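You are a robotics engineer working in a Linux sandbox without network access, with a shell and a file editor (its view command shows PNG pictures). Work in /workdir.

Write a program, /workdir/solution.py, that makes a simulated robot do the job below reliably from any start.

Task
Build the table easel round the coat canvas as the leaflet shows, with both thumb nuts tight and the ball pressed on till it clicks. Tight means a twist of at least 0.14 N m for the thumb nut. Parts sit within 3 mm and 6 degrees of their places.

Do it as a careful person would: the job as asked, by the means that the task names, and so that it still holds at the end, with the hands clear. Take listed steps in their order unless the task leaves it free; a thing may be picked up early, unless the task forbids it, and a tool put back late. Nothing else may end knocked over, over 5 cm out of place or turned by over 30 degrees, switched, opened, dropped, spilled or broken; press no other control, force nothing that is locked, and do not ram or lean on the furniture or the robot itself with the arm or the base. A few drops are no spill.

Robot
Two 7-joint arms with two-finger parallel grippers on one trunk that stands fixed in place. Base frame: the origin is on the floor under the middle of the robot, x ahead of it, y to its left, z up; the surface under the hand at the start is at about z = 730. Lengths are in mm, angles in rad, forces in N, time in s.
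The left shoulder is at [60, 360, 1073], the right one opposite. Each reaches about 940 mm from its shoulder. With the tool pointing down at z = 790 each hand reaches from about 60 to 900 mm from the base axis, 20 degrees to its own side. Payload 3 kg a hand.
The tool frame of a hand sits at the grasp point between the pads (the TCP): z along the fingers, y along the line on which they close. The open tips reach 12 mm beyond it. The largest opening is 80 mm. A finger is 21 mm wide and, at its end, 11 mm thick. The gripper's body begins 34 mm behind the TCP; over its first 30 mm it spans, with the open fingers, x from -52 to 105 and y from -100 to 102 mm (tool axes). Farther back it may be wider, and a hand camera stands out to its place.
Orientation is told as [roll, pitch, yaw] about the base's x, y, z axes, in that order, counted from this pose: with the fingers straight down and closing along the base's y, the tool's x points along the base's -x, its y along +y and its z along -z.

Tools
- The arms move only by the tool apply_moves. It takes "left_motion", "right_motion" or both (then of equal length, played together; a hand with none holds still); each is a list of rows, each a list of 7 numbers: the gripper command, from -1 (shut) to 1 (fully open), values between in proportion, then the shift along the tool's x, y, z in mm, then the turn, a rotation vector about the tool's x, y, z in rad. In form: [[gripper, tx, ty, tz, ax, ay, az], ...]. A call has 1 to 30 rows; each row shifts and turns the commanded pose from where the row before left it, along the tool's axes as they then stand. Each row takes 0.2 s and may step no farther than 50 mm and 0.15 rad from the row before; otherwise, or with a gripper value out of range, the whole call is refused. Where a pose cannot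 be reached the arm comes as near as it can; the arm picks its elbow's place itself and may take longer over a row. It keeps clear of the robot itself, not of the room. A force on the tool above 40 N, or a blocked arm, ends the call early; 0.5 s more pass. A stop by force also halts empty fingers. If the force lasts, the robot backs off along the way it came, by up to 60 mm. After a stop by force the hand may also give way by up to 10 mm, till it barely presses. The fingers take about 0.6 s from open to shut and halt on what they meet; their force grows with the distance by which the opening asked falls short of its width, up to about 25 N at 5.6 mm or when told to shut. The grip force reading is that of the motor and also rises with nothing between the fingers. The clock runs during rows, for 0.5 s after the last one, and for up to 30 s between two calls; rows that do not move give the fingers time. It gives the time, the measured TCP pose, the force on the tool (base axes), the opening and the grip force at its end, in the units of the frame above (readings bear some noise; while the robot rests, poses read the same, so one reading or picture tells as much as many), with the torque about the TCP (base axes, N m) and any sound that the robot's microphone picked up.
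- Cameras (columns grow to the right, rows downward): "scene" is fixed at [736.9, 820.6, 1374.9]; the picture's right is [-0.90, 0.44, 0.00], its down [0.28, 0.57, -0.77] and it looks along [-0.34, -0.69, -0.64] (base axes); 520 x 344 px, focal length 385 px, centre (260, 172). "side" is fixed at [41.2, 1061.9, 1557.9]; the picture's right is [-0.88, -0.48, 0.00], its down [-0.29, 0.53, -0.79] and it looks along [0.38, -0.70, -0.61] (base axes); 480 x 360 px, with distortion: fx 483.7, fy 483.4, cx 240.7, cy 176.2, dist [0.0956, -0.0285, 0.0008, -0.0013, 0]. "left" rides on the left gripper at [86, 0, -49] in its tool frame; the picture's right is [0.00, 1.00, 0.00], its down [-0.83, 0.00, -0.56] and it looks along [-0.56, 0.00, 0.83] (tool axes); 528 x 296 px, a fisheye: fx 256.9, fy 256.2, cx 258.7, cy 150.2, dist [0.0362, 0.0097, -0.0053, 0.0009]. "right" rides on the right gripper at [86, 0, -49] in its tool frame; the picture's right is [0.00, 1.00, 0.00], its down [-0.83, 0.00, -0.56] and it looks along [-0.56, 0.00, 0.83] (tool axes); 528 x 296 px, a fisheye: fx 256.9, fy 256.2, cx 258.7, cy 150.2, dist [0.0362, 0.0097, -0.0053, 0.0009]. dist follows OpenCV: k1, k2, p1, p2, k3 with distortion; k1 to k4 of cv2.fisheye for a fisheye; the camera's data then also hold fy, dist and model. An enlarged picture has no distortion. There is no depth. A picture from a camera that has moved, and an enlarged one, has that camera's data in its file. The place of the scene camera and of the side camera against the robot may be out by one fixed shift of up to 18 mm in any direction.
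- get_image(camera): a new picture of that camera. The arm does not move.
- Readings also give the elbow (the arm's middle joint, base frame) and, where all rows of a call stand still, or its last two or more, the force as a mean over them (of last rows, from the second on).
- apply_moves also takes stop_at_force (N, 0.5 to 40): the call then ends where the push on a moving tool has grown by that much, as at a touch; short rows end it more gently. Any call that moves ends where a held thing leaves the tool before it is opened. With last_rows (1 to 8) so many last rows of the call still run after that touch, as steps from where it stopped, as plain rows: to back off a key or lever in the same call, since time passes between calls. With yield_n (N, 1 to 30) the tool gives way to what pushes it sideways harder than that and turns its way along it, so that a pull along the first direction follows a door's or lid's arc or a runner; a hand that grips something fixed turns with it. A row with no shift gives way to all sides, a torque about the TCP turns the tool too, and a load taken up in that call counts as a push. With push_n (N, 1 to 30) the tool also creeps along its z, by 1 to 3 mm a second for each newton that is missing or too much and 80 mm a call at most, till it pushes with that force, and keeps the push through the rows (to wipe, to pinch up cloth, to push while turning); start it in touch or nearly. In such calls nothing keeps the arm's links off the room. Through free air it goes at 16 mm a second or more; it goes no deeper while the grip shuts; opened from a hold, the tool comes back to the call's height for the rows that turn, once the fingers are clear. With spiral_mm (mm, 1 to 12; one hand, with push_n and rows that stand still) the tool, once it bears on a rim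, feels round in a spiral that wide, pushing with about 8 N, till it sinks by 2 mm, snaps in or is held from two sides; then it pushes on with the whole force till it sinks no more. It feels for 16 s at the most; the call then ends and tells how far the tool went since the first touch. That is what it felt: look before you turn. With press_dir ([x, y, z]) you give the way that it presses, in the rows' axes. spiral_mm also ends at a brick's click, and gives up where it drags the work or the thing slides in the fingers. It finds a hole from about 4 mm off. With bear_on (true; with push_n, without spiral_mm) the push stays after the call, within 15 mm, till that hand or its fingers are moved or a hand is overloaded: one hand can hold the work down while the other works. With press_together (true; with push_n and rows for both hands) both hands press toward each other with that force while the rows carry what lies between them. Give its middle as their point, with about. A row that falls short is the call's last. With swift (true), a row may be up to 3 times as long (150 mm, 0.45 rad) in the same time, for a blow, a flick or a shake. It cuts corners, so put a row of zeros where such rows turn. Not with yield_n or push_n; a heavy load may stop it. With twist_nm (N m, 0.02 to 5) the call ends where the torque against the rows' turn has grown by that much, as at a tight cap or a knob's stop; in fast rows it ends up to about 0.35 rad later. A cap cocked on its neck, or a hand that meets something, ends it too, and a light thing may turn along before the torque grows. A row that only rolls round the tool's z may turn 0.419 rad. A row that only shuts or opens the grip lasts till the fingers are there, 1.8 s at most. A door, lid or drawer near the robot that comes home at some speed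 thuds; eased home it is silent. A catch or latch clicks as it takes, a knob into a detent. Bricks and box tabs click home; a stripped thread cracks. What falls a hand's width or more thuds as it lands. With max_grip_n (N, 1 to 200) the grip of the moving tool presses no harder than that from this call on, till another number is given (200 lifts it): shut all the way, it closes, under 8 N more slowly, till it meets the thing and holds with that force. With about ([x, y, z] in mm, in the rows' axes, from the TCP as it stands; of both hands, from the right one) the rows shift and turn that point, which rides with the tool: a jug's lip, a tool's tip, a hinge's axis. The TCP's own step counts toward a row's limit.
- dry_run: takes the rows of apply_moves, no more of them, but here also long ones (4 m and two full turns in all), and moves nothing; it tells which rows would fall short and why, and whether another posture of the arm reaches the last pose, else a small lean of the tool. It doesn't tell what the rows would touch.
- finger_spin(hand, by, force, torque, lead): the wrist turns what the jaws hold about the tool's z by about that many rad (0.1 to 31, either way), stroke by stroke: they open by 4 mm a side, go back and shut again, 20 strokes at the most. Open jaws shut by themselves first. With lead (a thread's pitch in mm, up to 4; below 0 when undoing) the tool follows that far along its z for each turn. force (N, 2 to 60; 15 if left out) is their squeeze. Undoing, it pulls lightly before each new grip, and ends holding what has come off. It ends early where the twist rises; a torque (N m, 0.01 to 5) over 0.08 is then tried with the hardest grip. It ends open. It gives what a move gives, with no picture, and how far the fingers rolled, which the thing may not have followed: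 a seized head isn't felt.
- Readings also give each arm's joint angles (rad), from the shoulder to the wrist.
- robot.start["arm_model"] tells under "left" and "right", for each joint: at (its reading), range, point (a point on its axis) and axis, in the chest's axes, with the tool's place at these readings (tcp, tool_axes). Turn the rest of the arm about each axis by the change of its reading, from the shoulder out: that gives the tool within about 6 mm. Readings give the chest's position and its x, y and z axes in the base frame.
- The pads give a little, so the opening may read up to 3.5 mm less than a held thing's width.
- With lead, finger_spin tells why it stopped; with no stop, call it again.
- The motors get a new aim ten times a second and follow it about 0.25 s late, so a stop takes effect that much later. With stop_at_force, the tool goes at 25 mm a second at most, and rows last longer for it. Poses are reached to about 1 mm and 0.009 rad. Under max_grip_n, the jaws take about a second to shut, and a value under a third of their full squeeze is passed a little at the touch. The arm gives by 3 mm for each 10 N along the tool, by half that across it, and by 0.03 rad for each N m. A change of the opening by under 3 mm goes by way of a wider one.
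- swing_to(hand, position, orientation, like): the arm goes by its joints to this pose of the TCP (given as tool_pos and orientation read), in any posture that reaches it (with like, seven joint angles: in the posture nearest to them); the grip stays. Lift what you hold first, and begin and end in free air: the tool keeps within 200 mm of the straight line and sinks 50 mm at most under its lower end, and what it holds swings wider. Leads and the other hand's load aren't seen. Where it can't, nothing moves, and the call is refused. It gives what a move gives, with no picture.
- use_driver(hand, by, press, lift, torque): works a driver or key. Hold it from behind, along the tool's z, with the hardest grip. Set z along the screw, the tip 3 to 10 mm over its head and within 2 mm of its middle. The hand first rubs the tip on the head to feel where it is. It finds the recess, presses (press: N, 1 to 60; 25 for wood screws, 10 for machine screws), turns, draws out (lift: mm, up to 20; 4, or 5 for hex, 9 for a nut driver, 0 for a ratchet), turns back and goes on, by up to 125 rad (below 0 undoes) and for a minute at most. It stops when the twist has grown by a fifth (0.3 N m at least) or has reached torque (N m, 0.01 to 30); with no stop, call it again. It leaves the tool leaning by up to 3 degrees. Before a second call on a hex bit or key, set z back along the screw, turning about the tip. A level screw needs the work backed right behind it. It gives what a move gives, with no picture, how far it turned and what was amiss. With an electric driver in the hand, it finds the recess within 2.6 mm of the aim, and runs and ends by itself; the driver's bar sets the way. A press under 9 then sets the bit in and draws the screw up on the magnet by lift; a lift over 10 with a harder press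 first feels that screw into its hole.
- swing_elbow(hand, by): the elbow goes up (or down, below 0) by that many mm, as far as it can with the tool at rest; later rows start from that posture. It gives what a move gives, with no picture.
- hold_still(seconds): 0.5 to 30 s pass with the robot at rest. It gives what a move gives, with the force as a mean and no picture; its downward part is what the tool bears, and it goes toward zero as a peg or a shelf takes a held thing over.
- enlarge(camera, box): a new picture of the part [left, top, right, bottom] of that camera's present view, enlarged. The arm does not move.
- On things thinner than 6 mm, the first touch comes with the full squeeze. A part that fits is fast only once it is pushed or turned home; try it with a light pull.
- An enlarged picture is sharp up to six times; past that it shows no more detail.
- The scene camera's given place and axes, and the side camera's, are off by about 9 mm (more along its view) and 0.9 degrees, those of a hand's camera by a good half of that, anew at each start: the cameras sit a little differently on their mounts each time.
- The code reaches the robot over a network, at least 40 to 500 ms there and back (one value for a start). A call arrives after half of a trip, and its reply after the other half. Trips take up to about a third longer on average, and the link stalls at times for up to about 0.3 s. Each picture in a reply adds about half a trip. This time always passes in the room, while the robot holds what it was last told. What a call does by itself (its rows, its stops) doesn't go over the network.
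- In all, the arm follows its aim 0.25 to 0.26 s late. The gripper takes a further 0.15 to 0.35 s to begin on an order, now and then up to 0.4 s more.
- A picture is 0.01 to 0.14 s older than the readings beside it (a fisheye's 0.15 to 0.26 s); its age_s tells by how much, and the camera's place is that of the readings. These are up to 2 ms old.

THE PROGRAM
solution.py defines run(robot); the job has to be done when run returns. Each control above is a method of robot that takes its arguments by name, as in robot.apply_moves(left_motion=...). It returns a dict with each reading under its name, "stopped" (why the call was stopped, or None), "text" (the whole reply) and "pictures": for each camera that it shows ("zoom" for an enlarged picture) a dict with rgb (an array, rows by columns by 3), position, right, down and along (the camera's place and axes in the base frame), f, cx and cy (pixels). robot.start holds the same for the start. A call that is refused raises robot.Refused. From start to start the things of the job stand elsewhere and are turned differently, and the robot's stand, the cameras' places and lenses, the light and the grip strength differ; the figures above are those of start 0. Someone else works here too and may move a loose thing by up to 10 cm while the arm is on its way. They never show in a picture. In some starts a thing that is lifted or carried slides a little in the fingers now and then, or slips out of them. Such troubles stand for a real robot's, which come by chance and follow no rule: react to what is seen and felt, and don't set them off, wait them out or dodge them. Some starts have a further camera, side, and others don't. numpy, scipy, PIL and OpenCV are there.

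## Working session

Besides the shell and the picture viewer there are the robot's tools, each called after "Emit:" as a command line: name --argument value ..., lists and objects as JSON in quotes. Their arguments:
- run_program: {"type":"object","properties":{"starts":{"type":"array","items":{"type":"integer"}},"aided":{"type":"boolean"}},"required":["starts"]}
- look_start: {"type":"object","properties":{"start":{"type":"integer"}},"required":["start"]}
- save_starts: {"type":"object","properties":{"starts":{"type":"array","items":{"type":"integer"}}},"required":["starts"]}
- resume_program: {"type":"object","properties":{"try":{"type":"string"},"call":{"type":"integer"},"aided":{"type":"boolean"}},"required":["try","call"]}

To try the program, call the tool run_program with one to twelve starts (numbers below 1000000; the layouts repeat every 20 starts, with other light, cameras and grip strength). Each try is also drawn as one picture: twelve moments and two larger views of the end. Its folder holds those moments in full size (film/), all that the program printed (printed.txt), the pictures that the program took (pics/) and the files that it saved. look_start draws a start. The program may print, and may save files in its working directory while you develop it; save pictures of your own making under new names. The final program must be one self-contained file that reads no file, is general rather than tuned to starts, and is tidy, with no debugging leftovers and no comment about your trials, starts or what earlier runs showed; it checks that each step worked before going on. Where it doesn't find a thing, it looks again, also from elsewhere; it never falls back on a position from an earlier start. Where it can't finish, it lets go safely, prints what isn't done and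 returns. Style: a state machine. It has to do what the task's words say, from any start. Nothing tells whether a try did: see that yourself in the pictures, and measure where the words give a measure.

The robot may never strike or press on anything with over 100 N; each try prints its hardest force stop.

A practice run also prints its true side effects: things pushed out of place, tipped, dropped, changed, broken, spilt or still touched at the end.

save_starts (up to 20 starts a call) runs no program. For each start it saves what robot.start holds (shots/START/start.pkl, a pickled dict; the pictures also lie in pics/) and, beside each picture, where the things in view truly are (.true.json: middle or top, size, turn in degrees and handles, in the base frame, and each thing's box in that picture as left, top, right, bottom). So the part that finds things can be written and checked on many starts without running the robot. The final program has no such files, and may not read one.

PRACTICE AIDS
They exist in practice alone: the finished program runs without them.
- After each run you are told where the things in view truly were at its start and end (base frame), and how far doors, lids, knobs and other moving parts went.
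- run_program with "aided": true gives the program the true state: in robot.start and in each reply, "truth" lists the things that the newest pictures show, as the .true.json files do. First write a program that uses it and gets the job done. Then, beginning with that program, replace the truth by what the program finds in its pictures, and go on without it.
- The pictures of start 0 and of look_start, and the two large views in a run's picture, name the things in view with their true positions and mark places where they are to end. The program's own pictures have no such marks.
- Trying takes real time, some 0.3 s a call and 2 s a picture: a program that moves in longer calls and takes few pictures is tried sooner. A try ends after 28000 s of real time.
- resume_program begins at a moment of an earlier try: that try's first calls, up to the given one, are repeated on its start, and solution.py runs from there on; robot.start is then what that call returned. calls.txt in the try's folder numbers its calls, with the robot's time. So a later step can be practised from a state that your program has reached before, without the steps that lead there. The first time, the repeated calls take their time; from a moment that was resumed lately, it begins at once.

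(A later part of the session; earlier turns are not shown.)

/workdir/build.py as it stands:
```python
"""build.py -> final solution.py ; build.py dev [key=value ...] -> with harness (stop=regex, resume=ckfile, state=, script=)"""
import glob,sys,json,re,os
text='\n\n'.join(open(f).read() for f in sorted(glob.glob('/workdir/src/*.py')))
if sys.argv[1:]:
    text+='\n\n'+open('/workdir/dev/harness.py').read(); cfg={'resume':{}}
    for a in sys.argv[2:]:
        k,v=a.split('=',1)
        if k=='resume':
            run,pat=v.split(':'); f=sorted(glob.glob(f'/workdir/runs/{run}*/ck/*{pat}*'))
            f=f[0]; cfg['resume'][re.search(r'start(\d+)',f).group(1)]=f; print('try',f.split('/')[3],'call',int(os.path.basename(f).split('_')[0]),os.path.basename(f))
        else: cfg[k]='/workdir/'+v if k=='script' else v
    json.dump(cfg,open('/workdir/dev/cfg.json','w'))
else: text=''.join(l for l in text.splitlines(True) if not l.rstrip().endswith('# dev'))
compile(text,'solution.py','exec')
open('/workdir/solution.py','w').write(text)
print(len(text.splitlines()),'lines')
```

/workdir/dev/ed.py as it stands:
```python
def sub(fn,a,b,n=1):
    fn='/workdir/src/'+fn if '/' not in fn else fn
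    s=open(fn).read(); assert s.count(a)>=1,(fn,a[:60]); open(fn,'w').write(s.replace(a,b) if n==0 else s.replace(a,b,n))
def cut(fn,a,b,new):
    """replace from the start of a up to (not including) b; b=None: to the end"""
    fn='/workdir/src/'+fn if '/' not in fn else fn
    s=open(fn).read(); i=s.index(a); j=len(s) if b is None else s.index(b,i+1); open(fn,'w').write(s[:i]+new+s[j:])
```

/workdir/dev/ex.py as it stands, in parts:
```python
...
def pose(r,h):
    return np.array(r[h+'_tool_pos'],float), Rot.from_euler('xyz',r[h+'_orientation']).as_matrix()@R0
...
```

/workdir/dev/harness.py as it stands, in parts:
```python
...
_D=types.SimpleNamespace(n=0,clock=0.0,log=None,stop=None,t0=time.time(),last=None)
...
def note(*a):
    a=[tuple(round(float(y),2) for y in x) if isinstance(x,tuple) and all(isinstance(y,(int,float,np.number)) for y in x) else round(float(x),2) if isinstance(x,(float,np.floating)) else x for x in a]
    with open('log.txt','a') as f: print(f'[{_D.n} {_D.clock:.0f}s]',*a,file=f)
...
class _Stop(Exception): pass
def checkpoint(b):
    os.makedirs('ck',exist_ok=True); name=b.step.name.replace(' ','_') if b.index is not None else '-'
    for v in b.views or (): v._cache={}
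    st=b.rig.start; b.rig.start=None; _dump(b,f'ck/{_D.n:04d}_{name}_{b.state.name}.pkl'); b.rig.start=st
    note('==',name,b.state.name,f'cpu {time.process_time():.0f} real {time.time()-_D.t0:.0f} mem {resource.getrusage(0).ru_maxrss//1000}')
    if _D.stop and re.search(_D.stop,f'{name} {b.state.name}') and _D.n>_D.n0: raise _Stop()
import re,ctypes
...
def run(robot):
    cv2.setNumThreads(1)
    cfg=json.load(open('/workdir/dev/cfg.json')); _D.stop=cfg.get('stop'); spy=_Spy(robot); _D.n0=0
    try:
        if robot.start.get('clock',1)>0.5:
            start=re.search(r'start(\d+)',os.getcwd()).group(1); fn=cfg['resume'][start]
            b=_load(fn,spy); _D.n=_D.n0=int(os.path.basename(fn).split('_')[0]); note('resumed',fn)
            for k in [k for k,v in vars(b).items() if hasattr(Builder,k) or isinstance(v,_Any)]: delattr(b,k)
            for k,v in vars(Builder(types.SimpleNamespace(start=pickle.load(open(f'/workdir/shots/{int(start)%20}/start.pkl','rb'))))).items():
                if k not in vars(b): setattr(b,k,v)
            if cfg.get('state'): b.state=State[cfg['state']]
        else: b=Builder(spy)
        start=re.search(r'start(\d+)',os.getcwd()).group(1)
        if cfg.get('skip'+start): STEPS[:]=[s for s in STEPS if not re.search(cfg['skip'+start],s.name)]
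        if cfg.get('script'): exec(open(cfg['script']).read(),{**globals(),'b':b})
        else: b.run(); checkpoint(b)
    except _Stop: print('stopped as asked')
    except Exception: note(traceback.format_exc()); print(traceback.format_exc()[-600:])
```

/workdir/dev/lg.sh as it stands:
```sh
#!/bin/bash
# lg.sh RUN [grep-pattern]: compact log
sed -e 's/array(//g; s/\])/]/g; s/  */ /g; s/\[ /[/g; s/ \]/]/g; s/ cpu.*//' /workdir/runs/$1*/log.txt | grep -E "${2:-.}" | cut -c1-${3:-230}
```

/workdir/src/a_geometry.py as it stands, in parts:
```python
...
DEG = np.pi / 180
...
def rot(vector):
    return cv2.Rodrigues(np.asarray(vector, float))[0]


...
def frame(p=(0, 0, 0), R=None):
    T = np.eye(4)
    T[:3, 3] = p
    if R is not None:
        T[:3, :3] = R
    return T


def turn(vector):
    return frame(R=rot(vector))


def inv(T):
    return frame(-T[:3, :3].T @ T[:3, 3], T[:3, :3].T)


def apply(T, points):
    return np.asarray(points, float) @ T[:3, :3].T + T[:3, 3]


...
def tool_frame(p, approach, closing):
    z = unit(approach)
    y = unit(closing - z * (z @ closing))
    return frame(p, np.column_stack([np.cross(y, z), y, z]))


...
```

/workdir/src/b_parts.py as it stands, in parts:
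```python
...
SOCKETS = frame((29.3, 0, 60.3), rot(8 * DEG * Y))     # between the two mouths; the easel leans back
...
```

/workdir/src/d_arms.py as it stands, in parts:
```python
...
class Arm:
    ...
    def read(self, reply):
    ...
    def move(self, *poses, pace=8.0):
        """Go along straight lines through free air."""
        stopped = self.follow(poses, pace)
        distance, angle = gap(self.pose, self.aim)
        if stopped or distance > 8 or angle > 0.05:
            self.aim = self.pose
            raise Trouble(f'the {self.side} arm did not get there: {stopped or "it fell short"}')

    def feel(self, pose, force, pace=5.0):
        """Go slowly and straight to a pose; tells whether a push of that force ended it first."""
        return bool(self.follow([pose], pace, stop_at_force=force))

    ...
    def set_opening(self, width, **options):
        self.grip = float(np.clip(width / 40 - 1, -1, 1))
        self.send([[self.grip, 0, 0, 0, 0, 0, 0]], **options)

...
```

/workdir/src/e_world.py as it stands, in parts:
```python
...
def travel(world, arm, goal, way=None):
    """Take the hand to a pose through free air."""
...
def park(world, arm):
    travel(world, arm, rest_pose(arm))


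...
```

```bash
cd /workdir; dev/lg.sh 026_start0 | grep -v REFUSED | sed -n '/ball CONFIRM/,/ball RECOVER/p' | grep -v "lay flat\|last look\|support \|== .*\(CARRY\|PICK\|NEXT\)\|box" | cut -c1-230 | tail -n +5 | head -40; grep -h "^\(361\|376\|429\|439\) " runs/026_start0/replies.txt | sed 's/left_ft_force[^|]*|//; s/right_ft_force[^|]*|//' | cut -c1-900; dev/lg.sh 026_start0 | head -12
```

```text
[550 1366s] == ball INSERT
[552 1372s] caught 11.37 0 [-2.9 -0.15 -0.16 -0.16 0.07 -0.14] [-0.41 0. 0.94]
[554 1375s] caught 11.06 0 [-2.94 0.14 -0.16 -0.16 0.07 -0.14] [0.19 1.1 0.55]
[556 1378s] caught 11.1 1 [-2.74 -0.75 -0.16 -0.16 0.07 -0.14] [0.24 0.4 1.29]
[558 1382s] caught 10.74 2 [-1.52 1.04 -0.16 -0.16 0.07 -0.14] [0.03 -0.1 0.83]
[560 1386s] caught 10.61 3 [-2.12 1.04 -0.15 -0.16 0.07 -0.14] [-0.36 -0.4 0.23]
[562 1389s] caught 10.87 4 [-2.38 0.54 -0.16 -0.16 0.07 -0.14] [0.81 0.3 0.58]
[564 1394s] caught 10.39 5 [-2.21 1.62 -0.15 -0.2 0.17 -0.15] [-0.17 0.4 0.79]
[566 1397s] caught 10.05 6 [-2.83 2.44 -0.15 -0.16 0.07 -0.14] [0.19 -0.3 1.07]
[568 1401s] caught 10.49 7 [-3.65 0.94 -0.15 -0.16 0.07 -0.14] [1. 0.3 1.65]
[570 1405s] caught 9.47 8 [-1.65 3.29 -0.14 -0.01 0.01 -0.1] [-0.05 0.8 -0.73]
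[572 1409s] caught 9.77 9 [-4.13 3.65 -0.14 -0.11 0.09 -0.13] [-0.53 0.2 1.02]
[572 1409s] heard []
[572 1409s] == ball CONFIRM
[576 1410s] in hand [-0.13 0.23 -0.46 1.33 2.18 -1.54] 0.79
[576 1410s] supports [[-0.45, -1.42, -5.03, 0.18, 3.98, -0.16]]
[576 1410s] confirm [-4.16 2.33 10.39 -2.73 1.46 1.12]
[576 1410s] == ball INSERT
[578 1417s] fed [-2.36 2.28 5.81 0.08 0.1 0.28] [0.15 -0.99 -0.7]
[580 1422s] fed [-2.83 1.49 -0.24 0.36 -0.1 0.29] [0.23 0.89 5.47]
[580 1422s] heard []
[580 1422s] == ball CONFIRM
[584 1423s] in hand [0.46 0.21 -0.73 0.14 -0.22 -1.24] 0.85
[584 1423s] supports [[-1.99, 2.04, 0.51, 1.4 , 0.89, -0.91]]
[584 1423s] confirm [0.88 2.21 -14.5 -1.57 3.55 1.92]
[585 1427s] released [1.1 0. 1.1] 33.7
[586 1429s] == ball VERIFY
[590 1430s] supports [[-1.13, 2.56, 0.94, 1.02, 1.83, -1.75]]
[590 1430s] verify [-2.68 -3.17 0.37 -0.14 -1.27 0.8] 0.31
[590 1430s] TROUBLE the ball is not in its place
[590 1430s] == ball RECOVER
361 finger_spin {'hand': 'right', 'by': 31.0, 'force': 15.0, 'torque': 0.2, 'lead': 1.0} clock: 662.0 | left_tool_pos: [473.4, 205.5, 1093.5] | left_orientation: [0.0, -0.377, -0.419] |  left_mean force: [-0.06, 0.04, 0.04] | left_moment: [0.0, -0.02, 0.01] | left_opening: 36.3 | left_grip_force: 0.0 | left_joint angles: [0.37, -0.522, -0.017, 2.651, 0.026, 0.635, -0.082] | right_tool_pos: [642.6, 131.9, 954.2] | right_orientation: [0.164, 0.011, 1.539] |  right_mean force: [0.06, 0.04, -0.19] | right_moment: [-0.02, 0.02, 0.03] | right_opening: 35.2 | right_grip_force: 0.1 | right_joint angles: [0.576, 0.998, 0.213, 0.812, -0.079, 1.471, -0.82] | fingers rolled: 11.519 | strokes: 8
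376 finger_spin {'hand': 'right', 'by': 31.0, 'force': 15.0, 'torque': 0.2, 'lead': 1.0} clock: 872.3 | left_tool_pos: [473.4, 205.5, 1093.5] | left_orientation: [0.0, -0.377, -0.419] |  left_mean force: [-0.13, 0.1, 0.11] | left_moment: [-0.01, 0.0, -0.02] | left_opening: 36.3 | left_grip_force: 0.1 | left_joint angles: [0.368, -0.52, -0.016, 2.651, 0.026, 0.635, -0.084] | right_tool_pos: [638.7, 129.1, 950.6] | right_orientation: [0.138, -0.07, 2.042] |  right_mean force: [-0.12, -0.09, 0.71] | right_moment: [0.01, -0.01, 0.03] | right_opening: 35.8 | right_grip_force: 0.0 | right_joint angles: [0.407, 1.002, 0.543, 0.908, -0.349, 1.436, -1.229] | the right forearm leant on something, up to 5 N | fingers rolled: 11.17 | strokes: 8
429 finger_spin {'hand': 'left', 'by': 31.0, 'force': 15.0, 'torque': 0.2, 'lead': 1.0} clock: 1086.0 | left_tool_pos: [640.9, 229.6, 951.1] | left_orientation: [0.076, -0.138, 2.636] |  left_mean force: [-0.06, -0.05, -0.01] | left_moment: [0.04, 0.0, 0.01] | left_opening: 34.9 | left_grip_force: 0.1 | left_joint angles: [-0.274, 0.405, 0.534, 1.878, -0.19, 1.073, -3.299] | right_tool_pos: [503.5, 73.3, 1061.3] | right_orientation: [0.0, -0.59, 0.848] |  right_mean force: [0.13, 0.1, 0.1] | right_moment: [-0.01, 0.02, 0.02] | right_opening: 39.5 | right_grip_force: 0.1 | right_joint angles: [0.86, 0.038, -0.079, 2.278, 0.159, 0.239, -0.206] | fingers rolled: 18.85 | strokes: 7
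439 finger_spin {'hand': 'left', 'by': 31.0, 'force': 15.0, 'torque': 0.2, 'lead': 1.0} clock: 1186.4 | left_tool_pos: [639.6, 230.3, 947.6] | left_orientation: [-0.114, -0.098, -2.361] |  left_mean force: [0.05, -0.16, 0.23] | left_moment: [-0.04, -0.02, 0.03] | left_opening: 35.9 | left_grip_force: 0.1 | left_joint angles: [-0.136, 0.377, 0.382, 1.894, -0.133, 1.051, -2.059] | right_tool_pos: [503.5, 73.3, 1061.3] | right_orientation: [0.0, -0.59, 0.848] |  right_mean force: [0.01, 0.01, -0.1] | right_moment: [-0.01, -0.03, 0.01] | right_opening: 39.5 | right_grip_force: 0.0 | right_joint angles: [0.859, 0.038, -0.075, 2.278, 0.159, 0.239, -0.206] | fingers rolled: 4.904 | strokes: 4 | stopped: the twist at the wrist rose to the torque asked for
[0 0s] == - SURVEY
[88 107s] TROUBLE the box or the canvas is not in sight
[88 107s] == - RECOVER
[88 107s] == - SURVEY
[181 273s] == - NEXT_STEP
[181 273s] == right_upright FIND
[189 285s] lay flat upright 0.95 8.79 (0.89, 0.9)
[189 285s] part [466.73 500.14 753.39 90.01 0.03 0.05] plan direct left 0.77 0.81 grip [0. -8.14 85. -90.73 -90.73 -52.38] z [-0. 0.5 -0.87] 30
[189 285s] == right_upright PICK
[196 301s] last look [0.05 0.05 -0.08 -0.03 -0.07 0.1] 0.91 152
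[199 307s] closed 13.0 [-1.32 0.24 -0.73 -0.12 0.02 -0.16] [-0.9 -0.5 0.7]
[200 310s] == right_upright CARRY
```

```bash
cd /workdir && dev/lg.sh 026_start4 | grep -v REFUSED | sed -n '/right_peg FIND/,$p' | grep -v "lay flat\|last look\|support \|== .*\(CARRY\|PICK\|NEXT\|CONFIRM\|VERIFY\)\|box\|heard\|released" | cut -c1-150 | awk '!/caught/ || (++n%3==1)' | head -120
```

```text
[177 286s] == right_peg FIND
[185 300s] part [550.89 -56.17 744.71 -14.7 -89.56 -22.29] plan direct left 2.92 3.56 grip [-11.87 0. 31. 0. 110. 0.] z [0.35 -0.06 -0.94] 28.7
[195 321s] closed 11.2 [0.05 0.25 -0.48 0.06 0.3 -0.01] [0.5 -0.1 -0.8]
[196 323s] route direct 0.63 z [0.2 0.47 -0.86] x [0.97 -0.18 0.13] 22.7 2
[198 326s] == right_peg ALIGN
[206 340s] in hand [-0.95 -0.12 1.53 2.59 -2.12 2.54] 0.83
[207 340s] supports [[-0.34, -0.22, 1.63, 0.24, 1.5 , 0.11]]
[207 340s] joint [0.35 0.04 -1.37 -2.73 2.44 -1.98]
[207 340s] == right_peg INSERT
[209 347s] caught 18.53 0 [-0.39 0.04 0. -0.27 -0.04 -0.17] [-0.53 0.7 0.72]
[215 357s] caught 18.42 2 [0.14 0.17 0. -0.21 -0.04 -0.16] [-0.52 -0.2 1.84]
[221 368s] caught 18.35 5 [0.35 -0.55 0. -0.27 -0.04 -0.17] [-0.35 -0.29 2.07]
[225 376s] fed [-1.75 0.87 15.01 -0.2 -0.17 -0.2] [-0.74 -0.7 0.18]
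[227 378s] fed [-1.13 1.03 8.93 -0.22 -0.16 -0.14] [0.08 1. 0.11]
[231 380s] in hand [-1.76 0. 1.05 -0.75 -2.66 1.94] 0.8
[231 380s] supports [[0.6 , -1.55, 4.69, 1.23, 1.95, 0.02]]
[231 380s] confirm [-11.14 3.86 13.07 0.24 5.36 1.3]
[231 380s] == right_peg INSERT
[235 389s] caught 21.29 0 [-0.73 1.7 0. 0.01 -0.15 -0.04] [-0.3 0.19 1.06]
[241 400s] caught 21.38 3 [-0.25 2.21 0. 0.01 -0.15 -0.04] [-1.58 0.07 0.83]
[247 410s] caught 21.36 6 [-0.36 3.11 0. 0.01 -0.15 -0.04] [-1.56 0.37 1.24]
[253 422s] caught 21.36 9 [-0.36 2.71 0. 0.01 -0.15 -0.04] [0.46 0.41 0.8]
[257 423s] in hand [5.73 0.14 -5.99 1.41 10.18 -2.77] 0.86
[257 423s] supports [[-0.39, 0.26, 2.73, 0.31, 1.8 , 0.11]]
[257 423s] confirm [11.79 -1.71 17.56 -0.53 -6.97 -0.31]
[257 423s] == right_peg INSERT
[263 437s] caught 16.45 1 [-0.72 2.51 0. 0.24 -0.03 -0.08] [-0.29 -0.4 -0.05]
[269 448s] caught 16.5 4 [-2.15 2.7 0. 0.24 -0.03 -0.08] [-0.31 -0.2 1.16]
[275 458s] caught 16.51 7 [-1.55 2.61 0. 0.24 -0.03 -0.08] [-0.42 -0.4 0.64]
[283 467s] in hand [-3.31 -0.01 2.52 0.49 -5.4 1.01] 0.87
[283 467s] supports [[0.3 , 0.13, 4.53, 0.34, 1.95, 0.17]]
[283 467s] confirm [-13.02 8.65 22.41 2.23 6.74 -0.48]
[283 467s] TROUBLE the right peg did not go in
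[283 467s] == right_peg RECOVER
[284 471s] route direct 0.76 z [0.34 0.42 -0.84] x [0.94 -0.2 0.28] 22.7 2
[285 472s] == right_peg ALIGN
[290 477s] in hand [-0.28 0.07 0.26 -0.73 0.38 -1.6] 0.87
[291 477s] supports [[-0.72, 1.26, 0.82, 0.13, 1.43, -0.57]]
[291 477s] joint [-2.64 -0.17 1.82 0.38 -2.15 1.94]
[291 477s] == right_peg INSERT
[293 487s] fed [-0.17 -0.58 13.55 -0.17 -0.02 0.01] [-2.06 0.09 0.16]
[295 490s] fed [-0.21 0.53 7.28 -0.06 -0.02 0.03] [-0.84 0. -0.45]
[299 491s] in hand [-0.54 -0.01 -0.09 1.79 1.44 1.67] 0.81
[299 491s] supports [[-1.38, 1.68, 1.22, 0.63, 1.78, -0.21]]
[299 491s] confirm [0.01 -0.45 7.52 -2.82 -0.95 -0.83]
[305 498s] supports [[-0.13, 0.53, 1.12, -0.41, -0.56, 1.16]]
[305 498s] verify [-1.66 1.23 7.47 -1.93 -1.14 -0.96] 0.71
[305 498s] == right_peg PUSH
[305 498s] push right 0.45 [5.14 -0. 54.09 -0. -120. -0.] [0.38 0.01 -0.93]
[312 523s] pushed False [-0.89 -0.19 -1.61 0.03 -0.03 0.32]
[319 529s] supports [[-0.43, -0.03, -0.01, -0.07, -0.49, -0.54]]
[319 529s] verify [1.57 0.49 -0.11 1.08 -1.15 0.51] 0.89
[319 529s] == left_peg FIND
[325 538s] part [440.38 -237.32 729.96 0. -0. 3.37] plan direct right 0.46 0.73 grip [0. 0. 39.14 0. 150. 0.] z [-0.5 -0.03 -0.87] 28.7
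[332 559s] closed 11.6 [-0.4 -0.04 -0.15 0.17 -0.08 -0.08] [-0.6 0.4 -0.2]
[333 562s] route direct 0.25 z [0.77 0.05 -0.64] x [0.64 0.03 0.77] 22.7 0
[336 569s] == left_peg ALIGN
[344 582s] in hand [-1.41 0.09 0.33 -0.16 -0.69 0.37] 0.84
[345 582s] supports [[0.15, -0.87, 1.02, 0.09, 1.25, 0.75]]
[345 582s] joint [0.92 -0.05 0.47 -0.7 0.3 -0.05]
[345 582s] == left_peg INSERT
[347 590s] fed [-0.24 0.62 14.25 0.31 0.34 0.03] [-0.05 -0.8 0.31]
[349 593s] fed [-0.22 -0.31 3.22 0.2 0.34 0.01] [0.2 -0.7 0.04]
[350 596s] caught -0.24 0 [-0.17 -0.43 -0. -0.2 0.22 -0.05] [0.3 -0.37 1.88]
[350 596s] fed [-0.17 -0.43 -0.24 -0.2 0.22 -0.05] [0.3 -0.37 1.88]
[354 597s] in hand [-0.38 -0.01 0.86 -1.04 -0.42 0.69] 0.91
[354 597s] supports [[-0.21, -0.07, 1.08, 1.5 , 1.35, 0.79]]
[354 597s] confirm [-0.81 -0.93 -0.25 -1.56 1.77 1.16]
[360 604s] supports [[0.19, -0.03, 1.14, 0.23, -0.28, 1.26]]
[360 604s] verify [-0.65 -0.85 -0.02 -1.68 -0.43 -1.25] 0.92
[360 604s] == ledge FIND
[372 622s] part [652.37 296.29 738.23 0.04 0. 9.64] plan direct left 1.03 2.06 grip [-12.5 12.5 16. 127.28 127.28 0.] z [-0. 0. -1.] 67
[378 637s] TROUBLE the fingers met something on their way
[378 637s] == ledge RECOVER
[379 639s] == ledge FIND
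[391 654s] part [660.24 343.84 738.5 0.04 -0.03 9.05] plan direct left 1.02 2.05 grip [-12.5 12.5 16. 127.28 127.28 0.] z [0. 0. -1.] 67
[398 668s] closed 50.1 [1.16 -0.36 0.89 -0.24 -0.01 -0.05] [-0.5 0.7 0.2]
[399 670s] route direct 1.56 z [-0.14 -0. -0.99] x [0.01 1. -0.] 61 0
[402 676s] == ledge ALIGN
[411 687s] in hand [-0.69 0.03 -0.38 0.5 -0.08 -0.57] 0.74
[412 687s] supports [[-0.47, -0.26, -0.44, -0.27, 0.37, 1.09], [-1.01, 0.19, 0.15, -0.13, 0.08, -0.14]]
[412 687s] joint [0.92 -0.08 0.36 -0.5 -0.07 0.32]
[412 687s] == ledge INSERT
[419 708s] caught 95.76 1 [0.23 0.7 0. 2.9 0.14 0.06] [0.85 0.29 1.14]
[421 713s] fed [0.29 0.75 89.79 2.88 0.27 0.45] [0.17 -0.3 -0.48]
[427 725s] caught 48.45 1 [0.74 1.28 0. 0.36 -0.35 0.11] [-0.17 0.2 -0.23]
[433 733s] caught 48.88 4 [1.31 0.28 0. 0.09 -0.18 0.01] [-0.07 0.3 0.5]
[439 741s] caught 48.71 7 [0.98 0.18 0. 0.09 -0.06 -0.05] [-0.04 -0.1 0.3]
[447 747s] in hand [0.18 -0.03 0.14 0.08 0.07 -0.26] 0.81
[447 747s] supports [[-0.67, -0.47, 0.58, -0.21, -0.41, 1.61], [0.41, -0.07, 0.17, -2.33, -0.73, 3.85]]
[447 747s] confirm [1.42 0.1 46.98 1.39 1.06 1.01]
[447 747s] == ledge INSERT
[449 758s] caught 98.03 0 [1.92 1.29 0.02 2.77 -0.27 -0.22] [0.05 -0.83 1.2]
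[455 770s] caught 97.94 2 [1.93 1.59 0.02 2.77 -0.27 -0.22] [0.97 0.57 1.76]
[461 781s] caught 98.25 5 [2.16 1.49 0.02 2.77 -0.15 -0.22] [-0.63 -0.05 1.73]
[467 792s] caught 97.94 8 [2.55 2.3 0.02 2.76 -0.27 -0.16] [0.37 0.46 1.78]
[473 798s] in hand [-0.14 -0.06 -0.17 0.09 -0.27 -0.12] 0.76
[473 798s] supports [[-0.12, 0.27, -0.14, -0.49, 0.37, 1.51], [-0.28, 0.68, 0.84, -0.41, -0.01, 0.34]]
[473 798s] confirm [-1.69 4.57 97.57 1.98 -0.65 -0.44]
[473 798s] == ledge INSERT
[477 807s] caught 99.08 0 [2.22 2.58 0. 2.81 -0.18 -0.22] [0.75 -0.11 1.12]
[483 819s] caught 98.99 3 [3.07 3.4 0. 2.86 -0.18 -0.16] [-0.35 0.59 1.07]
[489 830s] caught 98.78 6 [1.6 4.03 0. 2.85 -0.18 -0.1] [0.54 -0.11 0.48]
[495 841s] caught 99.34 9 [1.07 4.36 0. 2.96 -0. 0.32] [-0.01 -0.91 1.4]
[499 842s] in hand [0.04 -0.09 -0.19 0.08 -0.25 -0.11] 0.77
[499 842s] supports [[0.14, 0.27, -0.59, -0.62, 0.51, 1.46], [-0.12, 0.75, 0.64, -0.14, -0.08, 0.15]]
[499 842s] confirm [0.28 4.44 98.79 2.87 0.03 0.42]
[499 842s] TROUBLE the ledge did not go in
[499 842s] == ledge RECOVER
[500 848s] TROUBLE the ledge cannot go on as it is held
[500 848s] == ledge RECOVER
[500 848s] TROUBLE the ledge cannot go on as it is held
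[500 848s] == ledge RECOVER
[500 848s] TROUBLE the ledge cannot go on as it is held
[500 848s] == ledge RECOVER
[500 848s] TROUBLE the ledge cannot go on as it is held
[500 848s] == ledge RECOVER
[500 848s] TROUBLE the ledge cannot go on as it is held
[500 848s] == ledge RECOVER
[500 848s] TROUBLE the ledge cannot go on as it is held
```

```bash
cd /workdir && ls runs/026_start4/snap | grep jpg | tr '\n' ' '; python3 - <<'E'
import cv2,numpy as np
a=cv2.imread('runs/026_start4/snap/0447_CONFIRM.jpg'); b=cv2.imread('runs/026_start0/snap/0584_CONFIRM.jpg')
cv2.imwrite('view/a.png',np.vstack([a,b]))
a=cv2.imread('runs/026_start0/snap/0524_ALIGN.jpg'); b=cv2.imread('runs/026_start4/snap/0207_ALIGN.jpg')
cv2.imwrite('view/b.png',np.vstack([a,b]))
E
```

```text
0072_pick.jpg 0087_held.jpg 0088_ALIGN.jpg 0097_CONFIRM.jpg 0097_held.jpg 0103_VERIFY.jpg 0118_pick.jpg 0134_held.jpg 0135_ALIGN.jpg 0144_CONFIRM.jpg 0144_held.jpg 0150_VERIFY.jpg 0166_VERIFY.jpg 0177_VERIFY.jpg 0192_pick.jpg 0206_held.jpg 0207_ALIGN.jpg 0231_CONFIRM.jpg 0231_held.jpg 0257_CONFIRM.jpg 0257_held.jpg 0283_CONFIRM.jpg 0283_held.jpg 0290_held.jpg 0291_ALIGN.jpg 0299_CONFIRM.jpg 0299_held.jpg 0305_VERIFY.jpg 0319_VERIFY.jpg 0329_pick.jpg 0344_held.jpg 0345_ALIGN.jpg 0354_CONFIRM.jpg 0354_held.jpg 0360_VERIFY.jpg 0376_pick.jpg 0395_pick.jpg 0411_held.jpg 0412_ALIGN.jpg 0447_CONFIRM.jpg 0447_held.jpg 0473_CONFIRM.jpg 0473_held.jpg 0499_CONFIRM.jpg 0499_held.jpg 
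```

View /workdir/view/a.png

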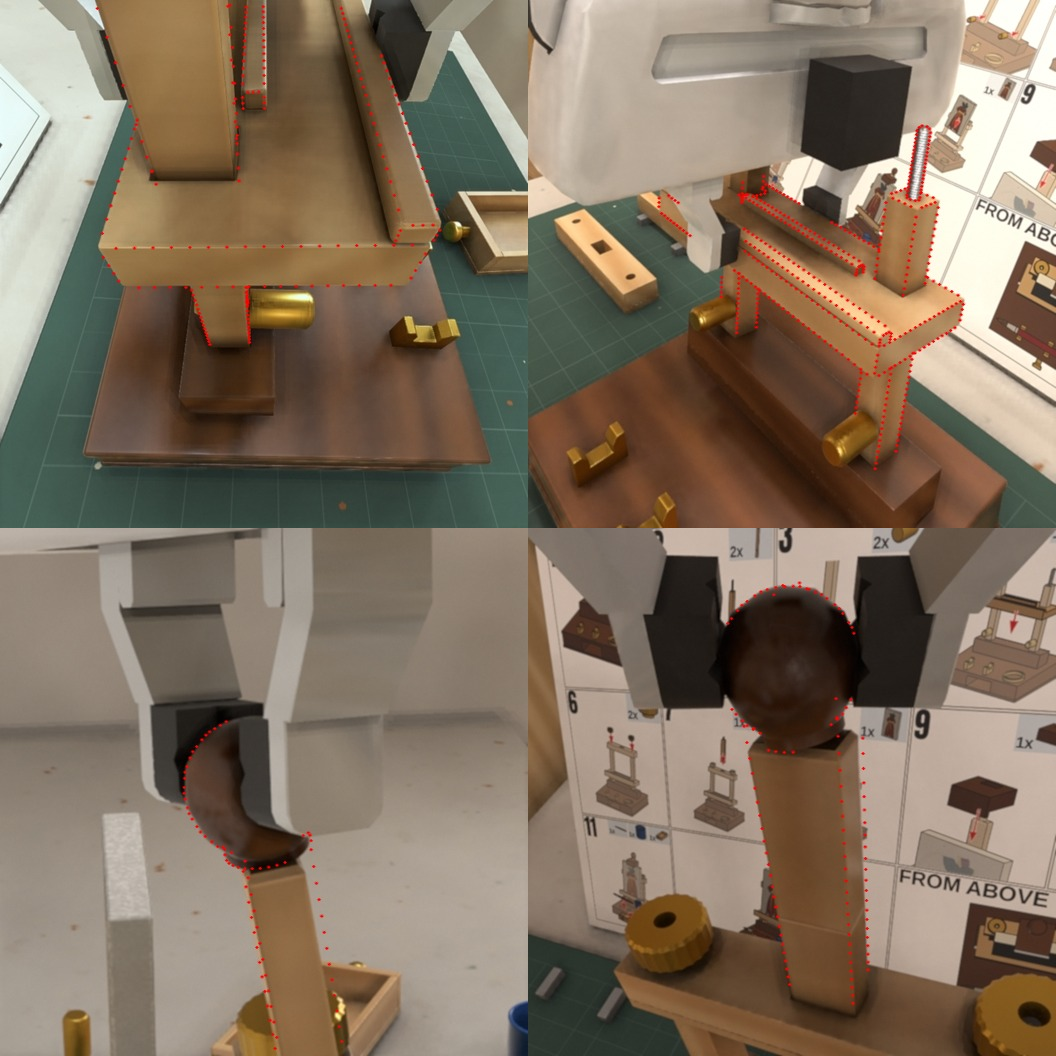

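View /workdir/view/b.png

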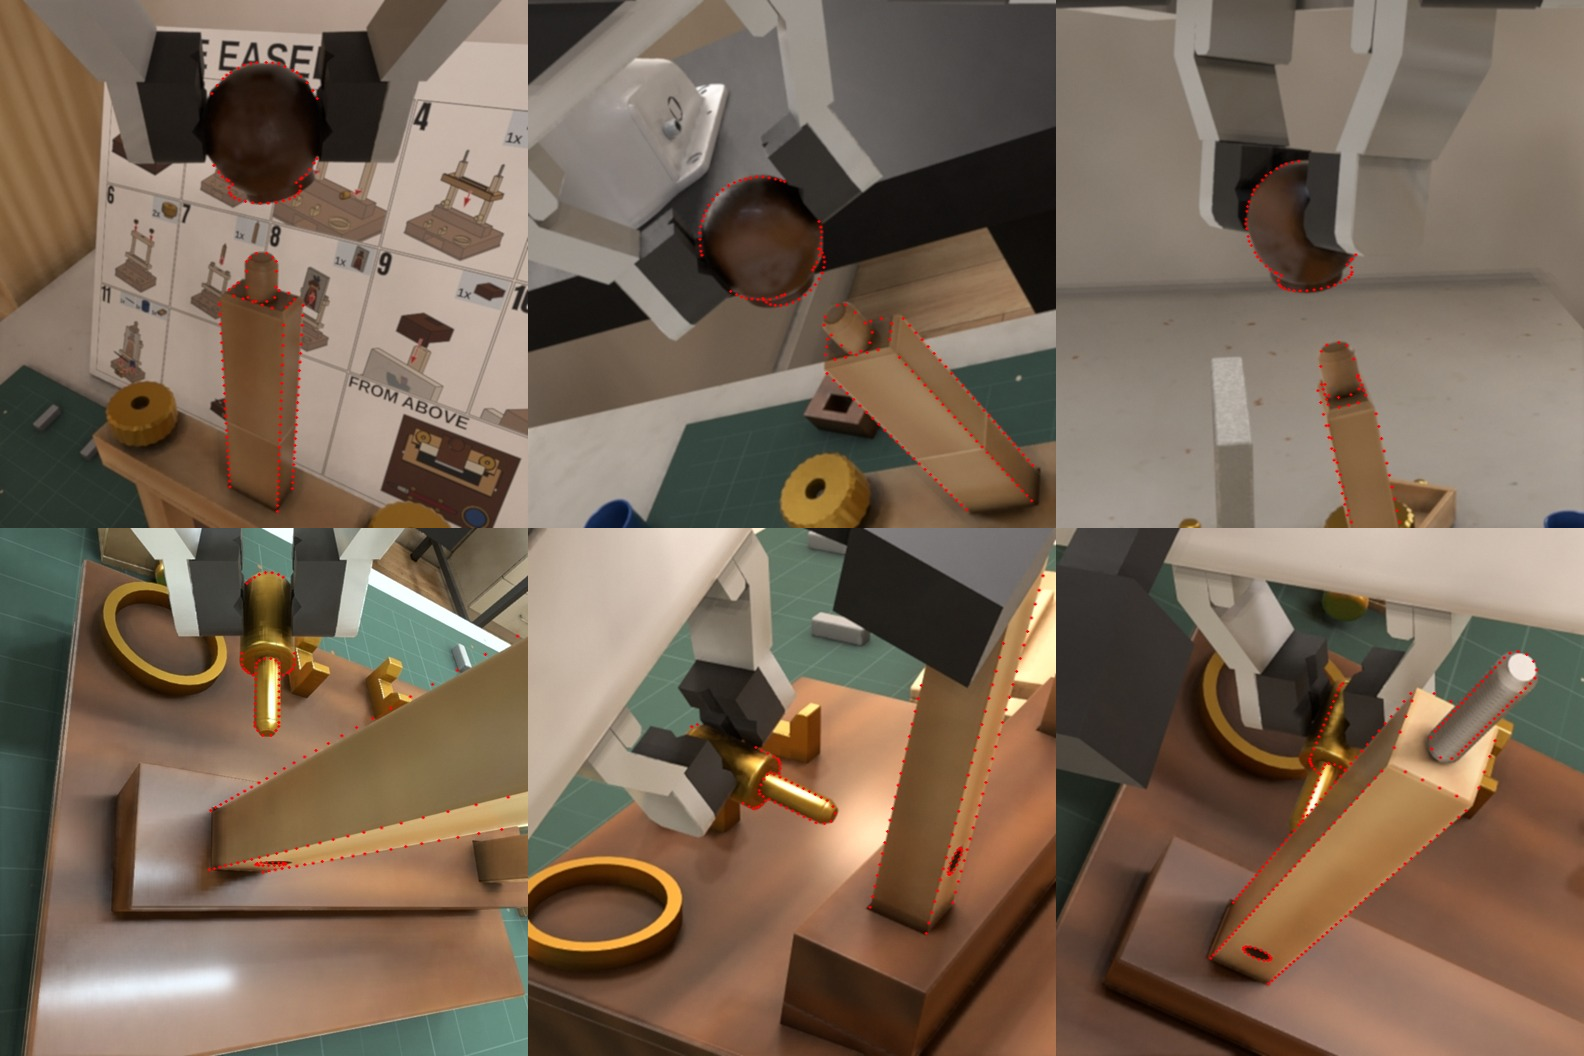

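```bash
cd /workdir && cat > /tmp/e.py <<'E'
exec(open('dev/ed.py').read())
sub('dev/harness.py',"    if _D.stop and re.search","    if _D.clock>_D.cap or time.time()-_D.t0>_D.real: print('capped'); raise _Stop()\n    if _D.stop and re.search")
sub('dev/harness.py',"_D.stop=cfg.get('stop');","_D.stop=cfg.get('stop'); _D.cap=float(cfg.get('cap',2600)); _D.real=float(cfg.get('real',4000));")
sub('dev/harness.py',"            _D.n+=1\n","            _D.n+=1\n            if time.time()-_D.t0>_D.real+200: print('capped'); raise _Stop()\n")
E
python3 /tmp/e.py; cat > dev/x_probe.py <<'E'
rig=b.rig; arm=rig.arms[0]; w=b.world
up=b.built['right upright']; park(w,rig.arms[1]); arm.set_opening(60)
top=up.pose@frame((0,0,166)); top=frame(top[:3,3],(b.built['box'].pose@SOCKETS)[:3,:3]@rot(1.2*DEG*Y))
R=tool_frame((0,0,0),-Z,-X)   # tool x along +-Y
if R[1,0]<0: R=R@turn(np.pi*Z)
def tool(x,y,z): return top@R@frame((-x,-y,-z))
travel(w,arm,tool(0,0,25))
for y,xs in ((12.5,(0,20,26,29,32,35,38,41,45,55,70,80,-20,-28,-34,-50,-54,-57,-60,-63)),(0,(38,43,50,65,75,90,105,115)),(-27,(-32,-38,-42,60,90))):
    for x in xs:
        if y==-27 and abs(x)<20: continue
        g=tool(x,y,-18); arm.move(g,pace=10)
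        st=arm.feel(tool(x,y,-118),2.0,pace=2.5)
        note('probe',x,y,st,apply(inv(arm.pose),top[:3,3]))
        arm.move(g,pace=12)
    arm.move(tool(x,y,25),pace=10)
E
ls runs/026_start0/ck | sed -n '3,16p' | tr '\n' ' '; grep -n "^\([1-9]\|1[0-9]\|2[0-9]\|3[0-9]\) " runs/026_start0/replies.txt | cut -d' ' -f2 | uniq -c | tr '\n' ' '; python3 build.py dev resume=026_start0:left_upright_FIND script=dev/x_probe.py
```

```text
0088_-_SURVEY.pkl 0181_-_NEXT_STEP.pkl 0181_right_upright_FIND.pkl 0189_right_upright_PICK.pkl 0200_right_upright_CARRY.pkl 0204_right_upright_ALIGN.pkl 0218_right_upright_INSERT.pkl 0223_right_upright_CONFIRM.pkl 0229_right_upright_VERIFY.pkl 0233_left_upright_FIND.pkl 0233_right_upright_NEXT_STEP.pkl 0242_left_upright_PICK.pkl 0250_left_upright_CARRY.pkl 0253_left_upright_ALIGN.pkl       2 apply_moves       2 swing_to       1 hold_still       4 enlarge       2 swing_to       1 hold_still       2 enlarge       1 swing_to       1 hold_still       2 enlarge       1 swing_to       1 hold_still       2 enlarge       2 swing_to       1 hold_still       2 enlarge       1 swing_to       1 hold_still       2 enlarge       1 swing_to       1 hold_still       2 enlarge       2 swing_to       1 hold_still       1 enlarge try 026_start0 call 233 0233_left_upright_FIND.pkl
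2595 lines
```

```bash
cd /workdir && sed -i 's/(-27,(-32,-38,-42,60,90))/(-27,(-29,-33,-38)),(27,(60,90))/' dev/x_probe.py
```

```text
(no output)
```

Emit:
resume_program --try "026_start0" --call 233

```text
start 0: the program ran to its end; ended at 655 s after 116 calls; force stops 0; side effects: none; picture: runs/027_start0/film.png
truly, at the start (base frame, mm): easel upright middle [415.0, 417.0, 753.0], turned 104.0 degrees; brass peg middle [693.0, -191.0, 750.0], turned 138.0 degrees; easel upright middle [467.0, 417.0, 753.0], turned 104.0 degrees; brass peg middle [481.0, 159.0, 744.0], turned -157.0 degrees; easel ledge middle [559.0, 440.0, 746.0], turned 52.0 degrees; head rail middle [433.0, 218.0, 747.0], turned 82.0 degrees; easel mast middle [675.0, 416.0, 755.0], turned 148.0 degrees; coat canvas middle [670.0, -95.0, 813.0], turned -90.0 degrees; canvas clamp middle [385.0, -29.0, 746.0], turned -111.0 degrees; pencil drawer middle [576.0, -210.0, 746.0], turned -30.0 degrees; blue water pot middle [474.0, -166.0, 753.0], turned 28.0 degrees; short red brush middle [593.0, -45.0, 751.0], turned -180.0 degrees; thumb nut middle [404.0, 110.0, 745.0], turned 21.0 degrees; thumb nut middle [382.0, -263.0, 737.0], turned 48.0 degrees; ball finial middle [795.0, -88.0, 742.0], turned 169.0 degrees; easel box middle [587.0, 180.0, 770.0], turned -90.0 degrees
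truly, at the end (base frame, mm): easel upright middle [415.0, 417.0, 753.0], turned 106.0 degrees; brass peg middle [693.0, -191.0, 750.0], turned 138.0 degrees; easel upright middle [628.0, 130.0, 861.0], turned 90.0 degrees; brass peg middle [484.0, 160.0, 745.0], turned -157.0 degrees; easel ledge middle [559.0, 440.0, 746.0], turned 52.0 degrees; head rail middle [433.0, 218.0, 747.0], turned 82.0 degrees; easel mast middle [675.0, 416.0, 755.0], turned 149.0 degrees; coat canvas middle [670.0, -95.0, 813.0], turned -90.0 degrees; canvas clamp middle [385.0, -29.0, 746.0], turned -111.0 degrees; pencil drawer middle [576.0, -210.0, 746.0], turned -30.0 degrees; blue water pot middle [474.0, -166.0, 753.0], turned 28.0 degrees; short red brush middle [593.0, -45.0, 751.0], turned -180.0 degrees; thumb nut middle [404.0, 110.0, 745.0], turned 21.0 degrees; thumb nut middle [382.0, -263.0, 737.0], turned 48.0 degrees; ball finial middle [795.0, -88.0, 742.0], turned 169.0 degrees; easel box middle [587.0, 180.0, 770.0], turned -90.0 degrees
```

```bash
cd /workdir; dev/lg.sh 027 | cut -d']' -f2- | tr '\n' ';'
```

```text
 resumed /workdir/runs/026_start0/ck/0233_left_upright_FIND.pkl; probe 0 12.5 True [1.22 12.91 -33.88]; probe 20 12.5 True [20.02 12.69 -33.95]; probe 26 12.5 True [25.12 12.1 -33.85]; probe 29 12.5 True [29.32 13.01 -33.9]; probe 32 12.5 True [32.12 13.58 -34.09]; probe 35 12.5 True [35.52 13.96 -61.83]; probe 38 12.5 True [38.12 11.52 -81.01]; probe 41 12.5 True [41.64 13.17 -87.72]; probe 45 12.5 True [45.1 13.03 -92.5]; probe 55 12.5 False [54.42 12.17 -116.06]; probe 70 12.5 True [70.79 12.49 -88.4]; probe 80 12.5 True [79.78 11.53 -82.55]; probe -20 12.5 True [-20.78 11.72 -33.79]; probe -28 12.5 True [-27.88 11.72 -33.79]; probe -34 12.5 True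 [-33.48 12.84 -33.77]; probe -50 12.5 True [-50.37 12.57 -44.57]; probe -54 12.5 True [-53.87 12.74 -44.79]; probe -57 12.5 True [-56.12 12.38 -72.7]; probe -60 12.5 False [-59.78 14.35 -115.92]; probe -63 12.5 False [-63.68 13.05 -115.06]; probe 38 0 True [37.52 0.21 -70.52]; probe 43 0 True [42.58 0.9 -80.06]; probe 50 0 True [50.6 0.08 -79.5]; probe 65 0 True [64.92 1.01 -73.88]; probe 75 0 True [74.56 0.12 -61.82]; probe 90 0 True [89.74 0.93 -51.79]; probe 105 0 True [105.08 0.19 -69.29]; probe 115 0 False [114.42 0.98 -116.08]; probe -29 -27 True [-29.79 -27.18 -33.79]; probe -33 -27 True [-33.39 -26.63 -45.04]; probe -38 -27 True [-37.99 -26.08 -47.2]; probe 60 27 False [60.22 25.62 -119.8]; probe 90 27 False [89.52 26.51 -119.24];
```

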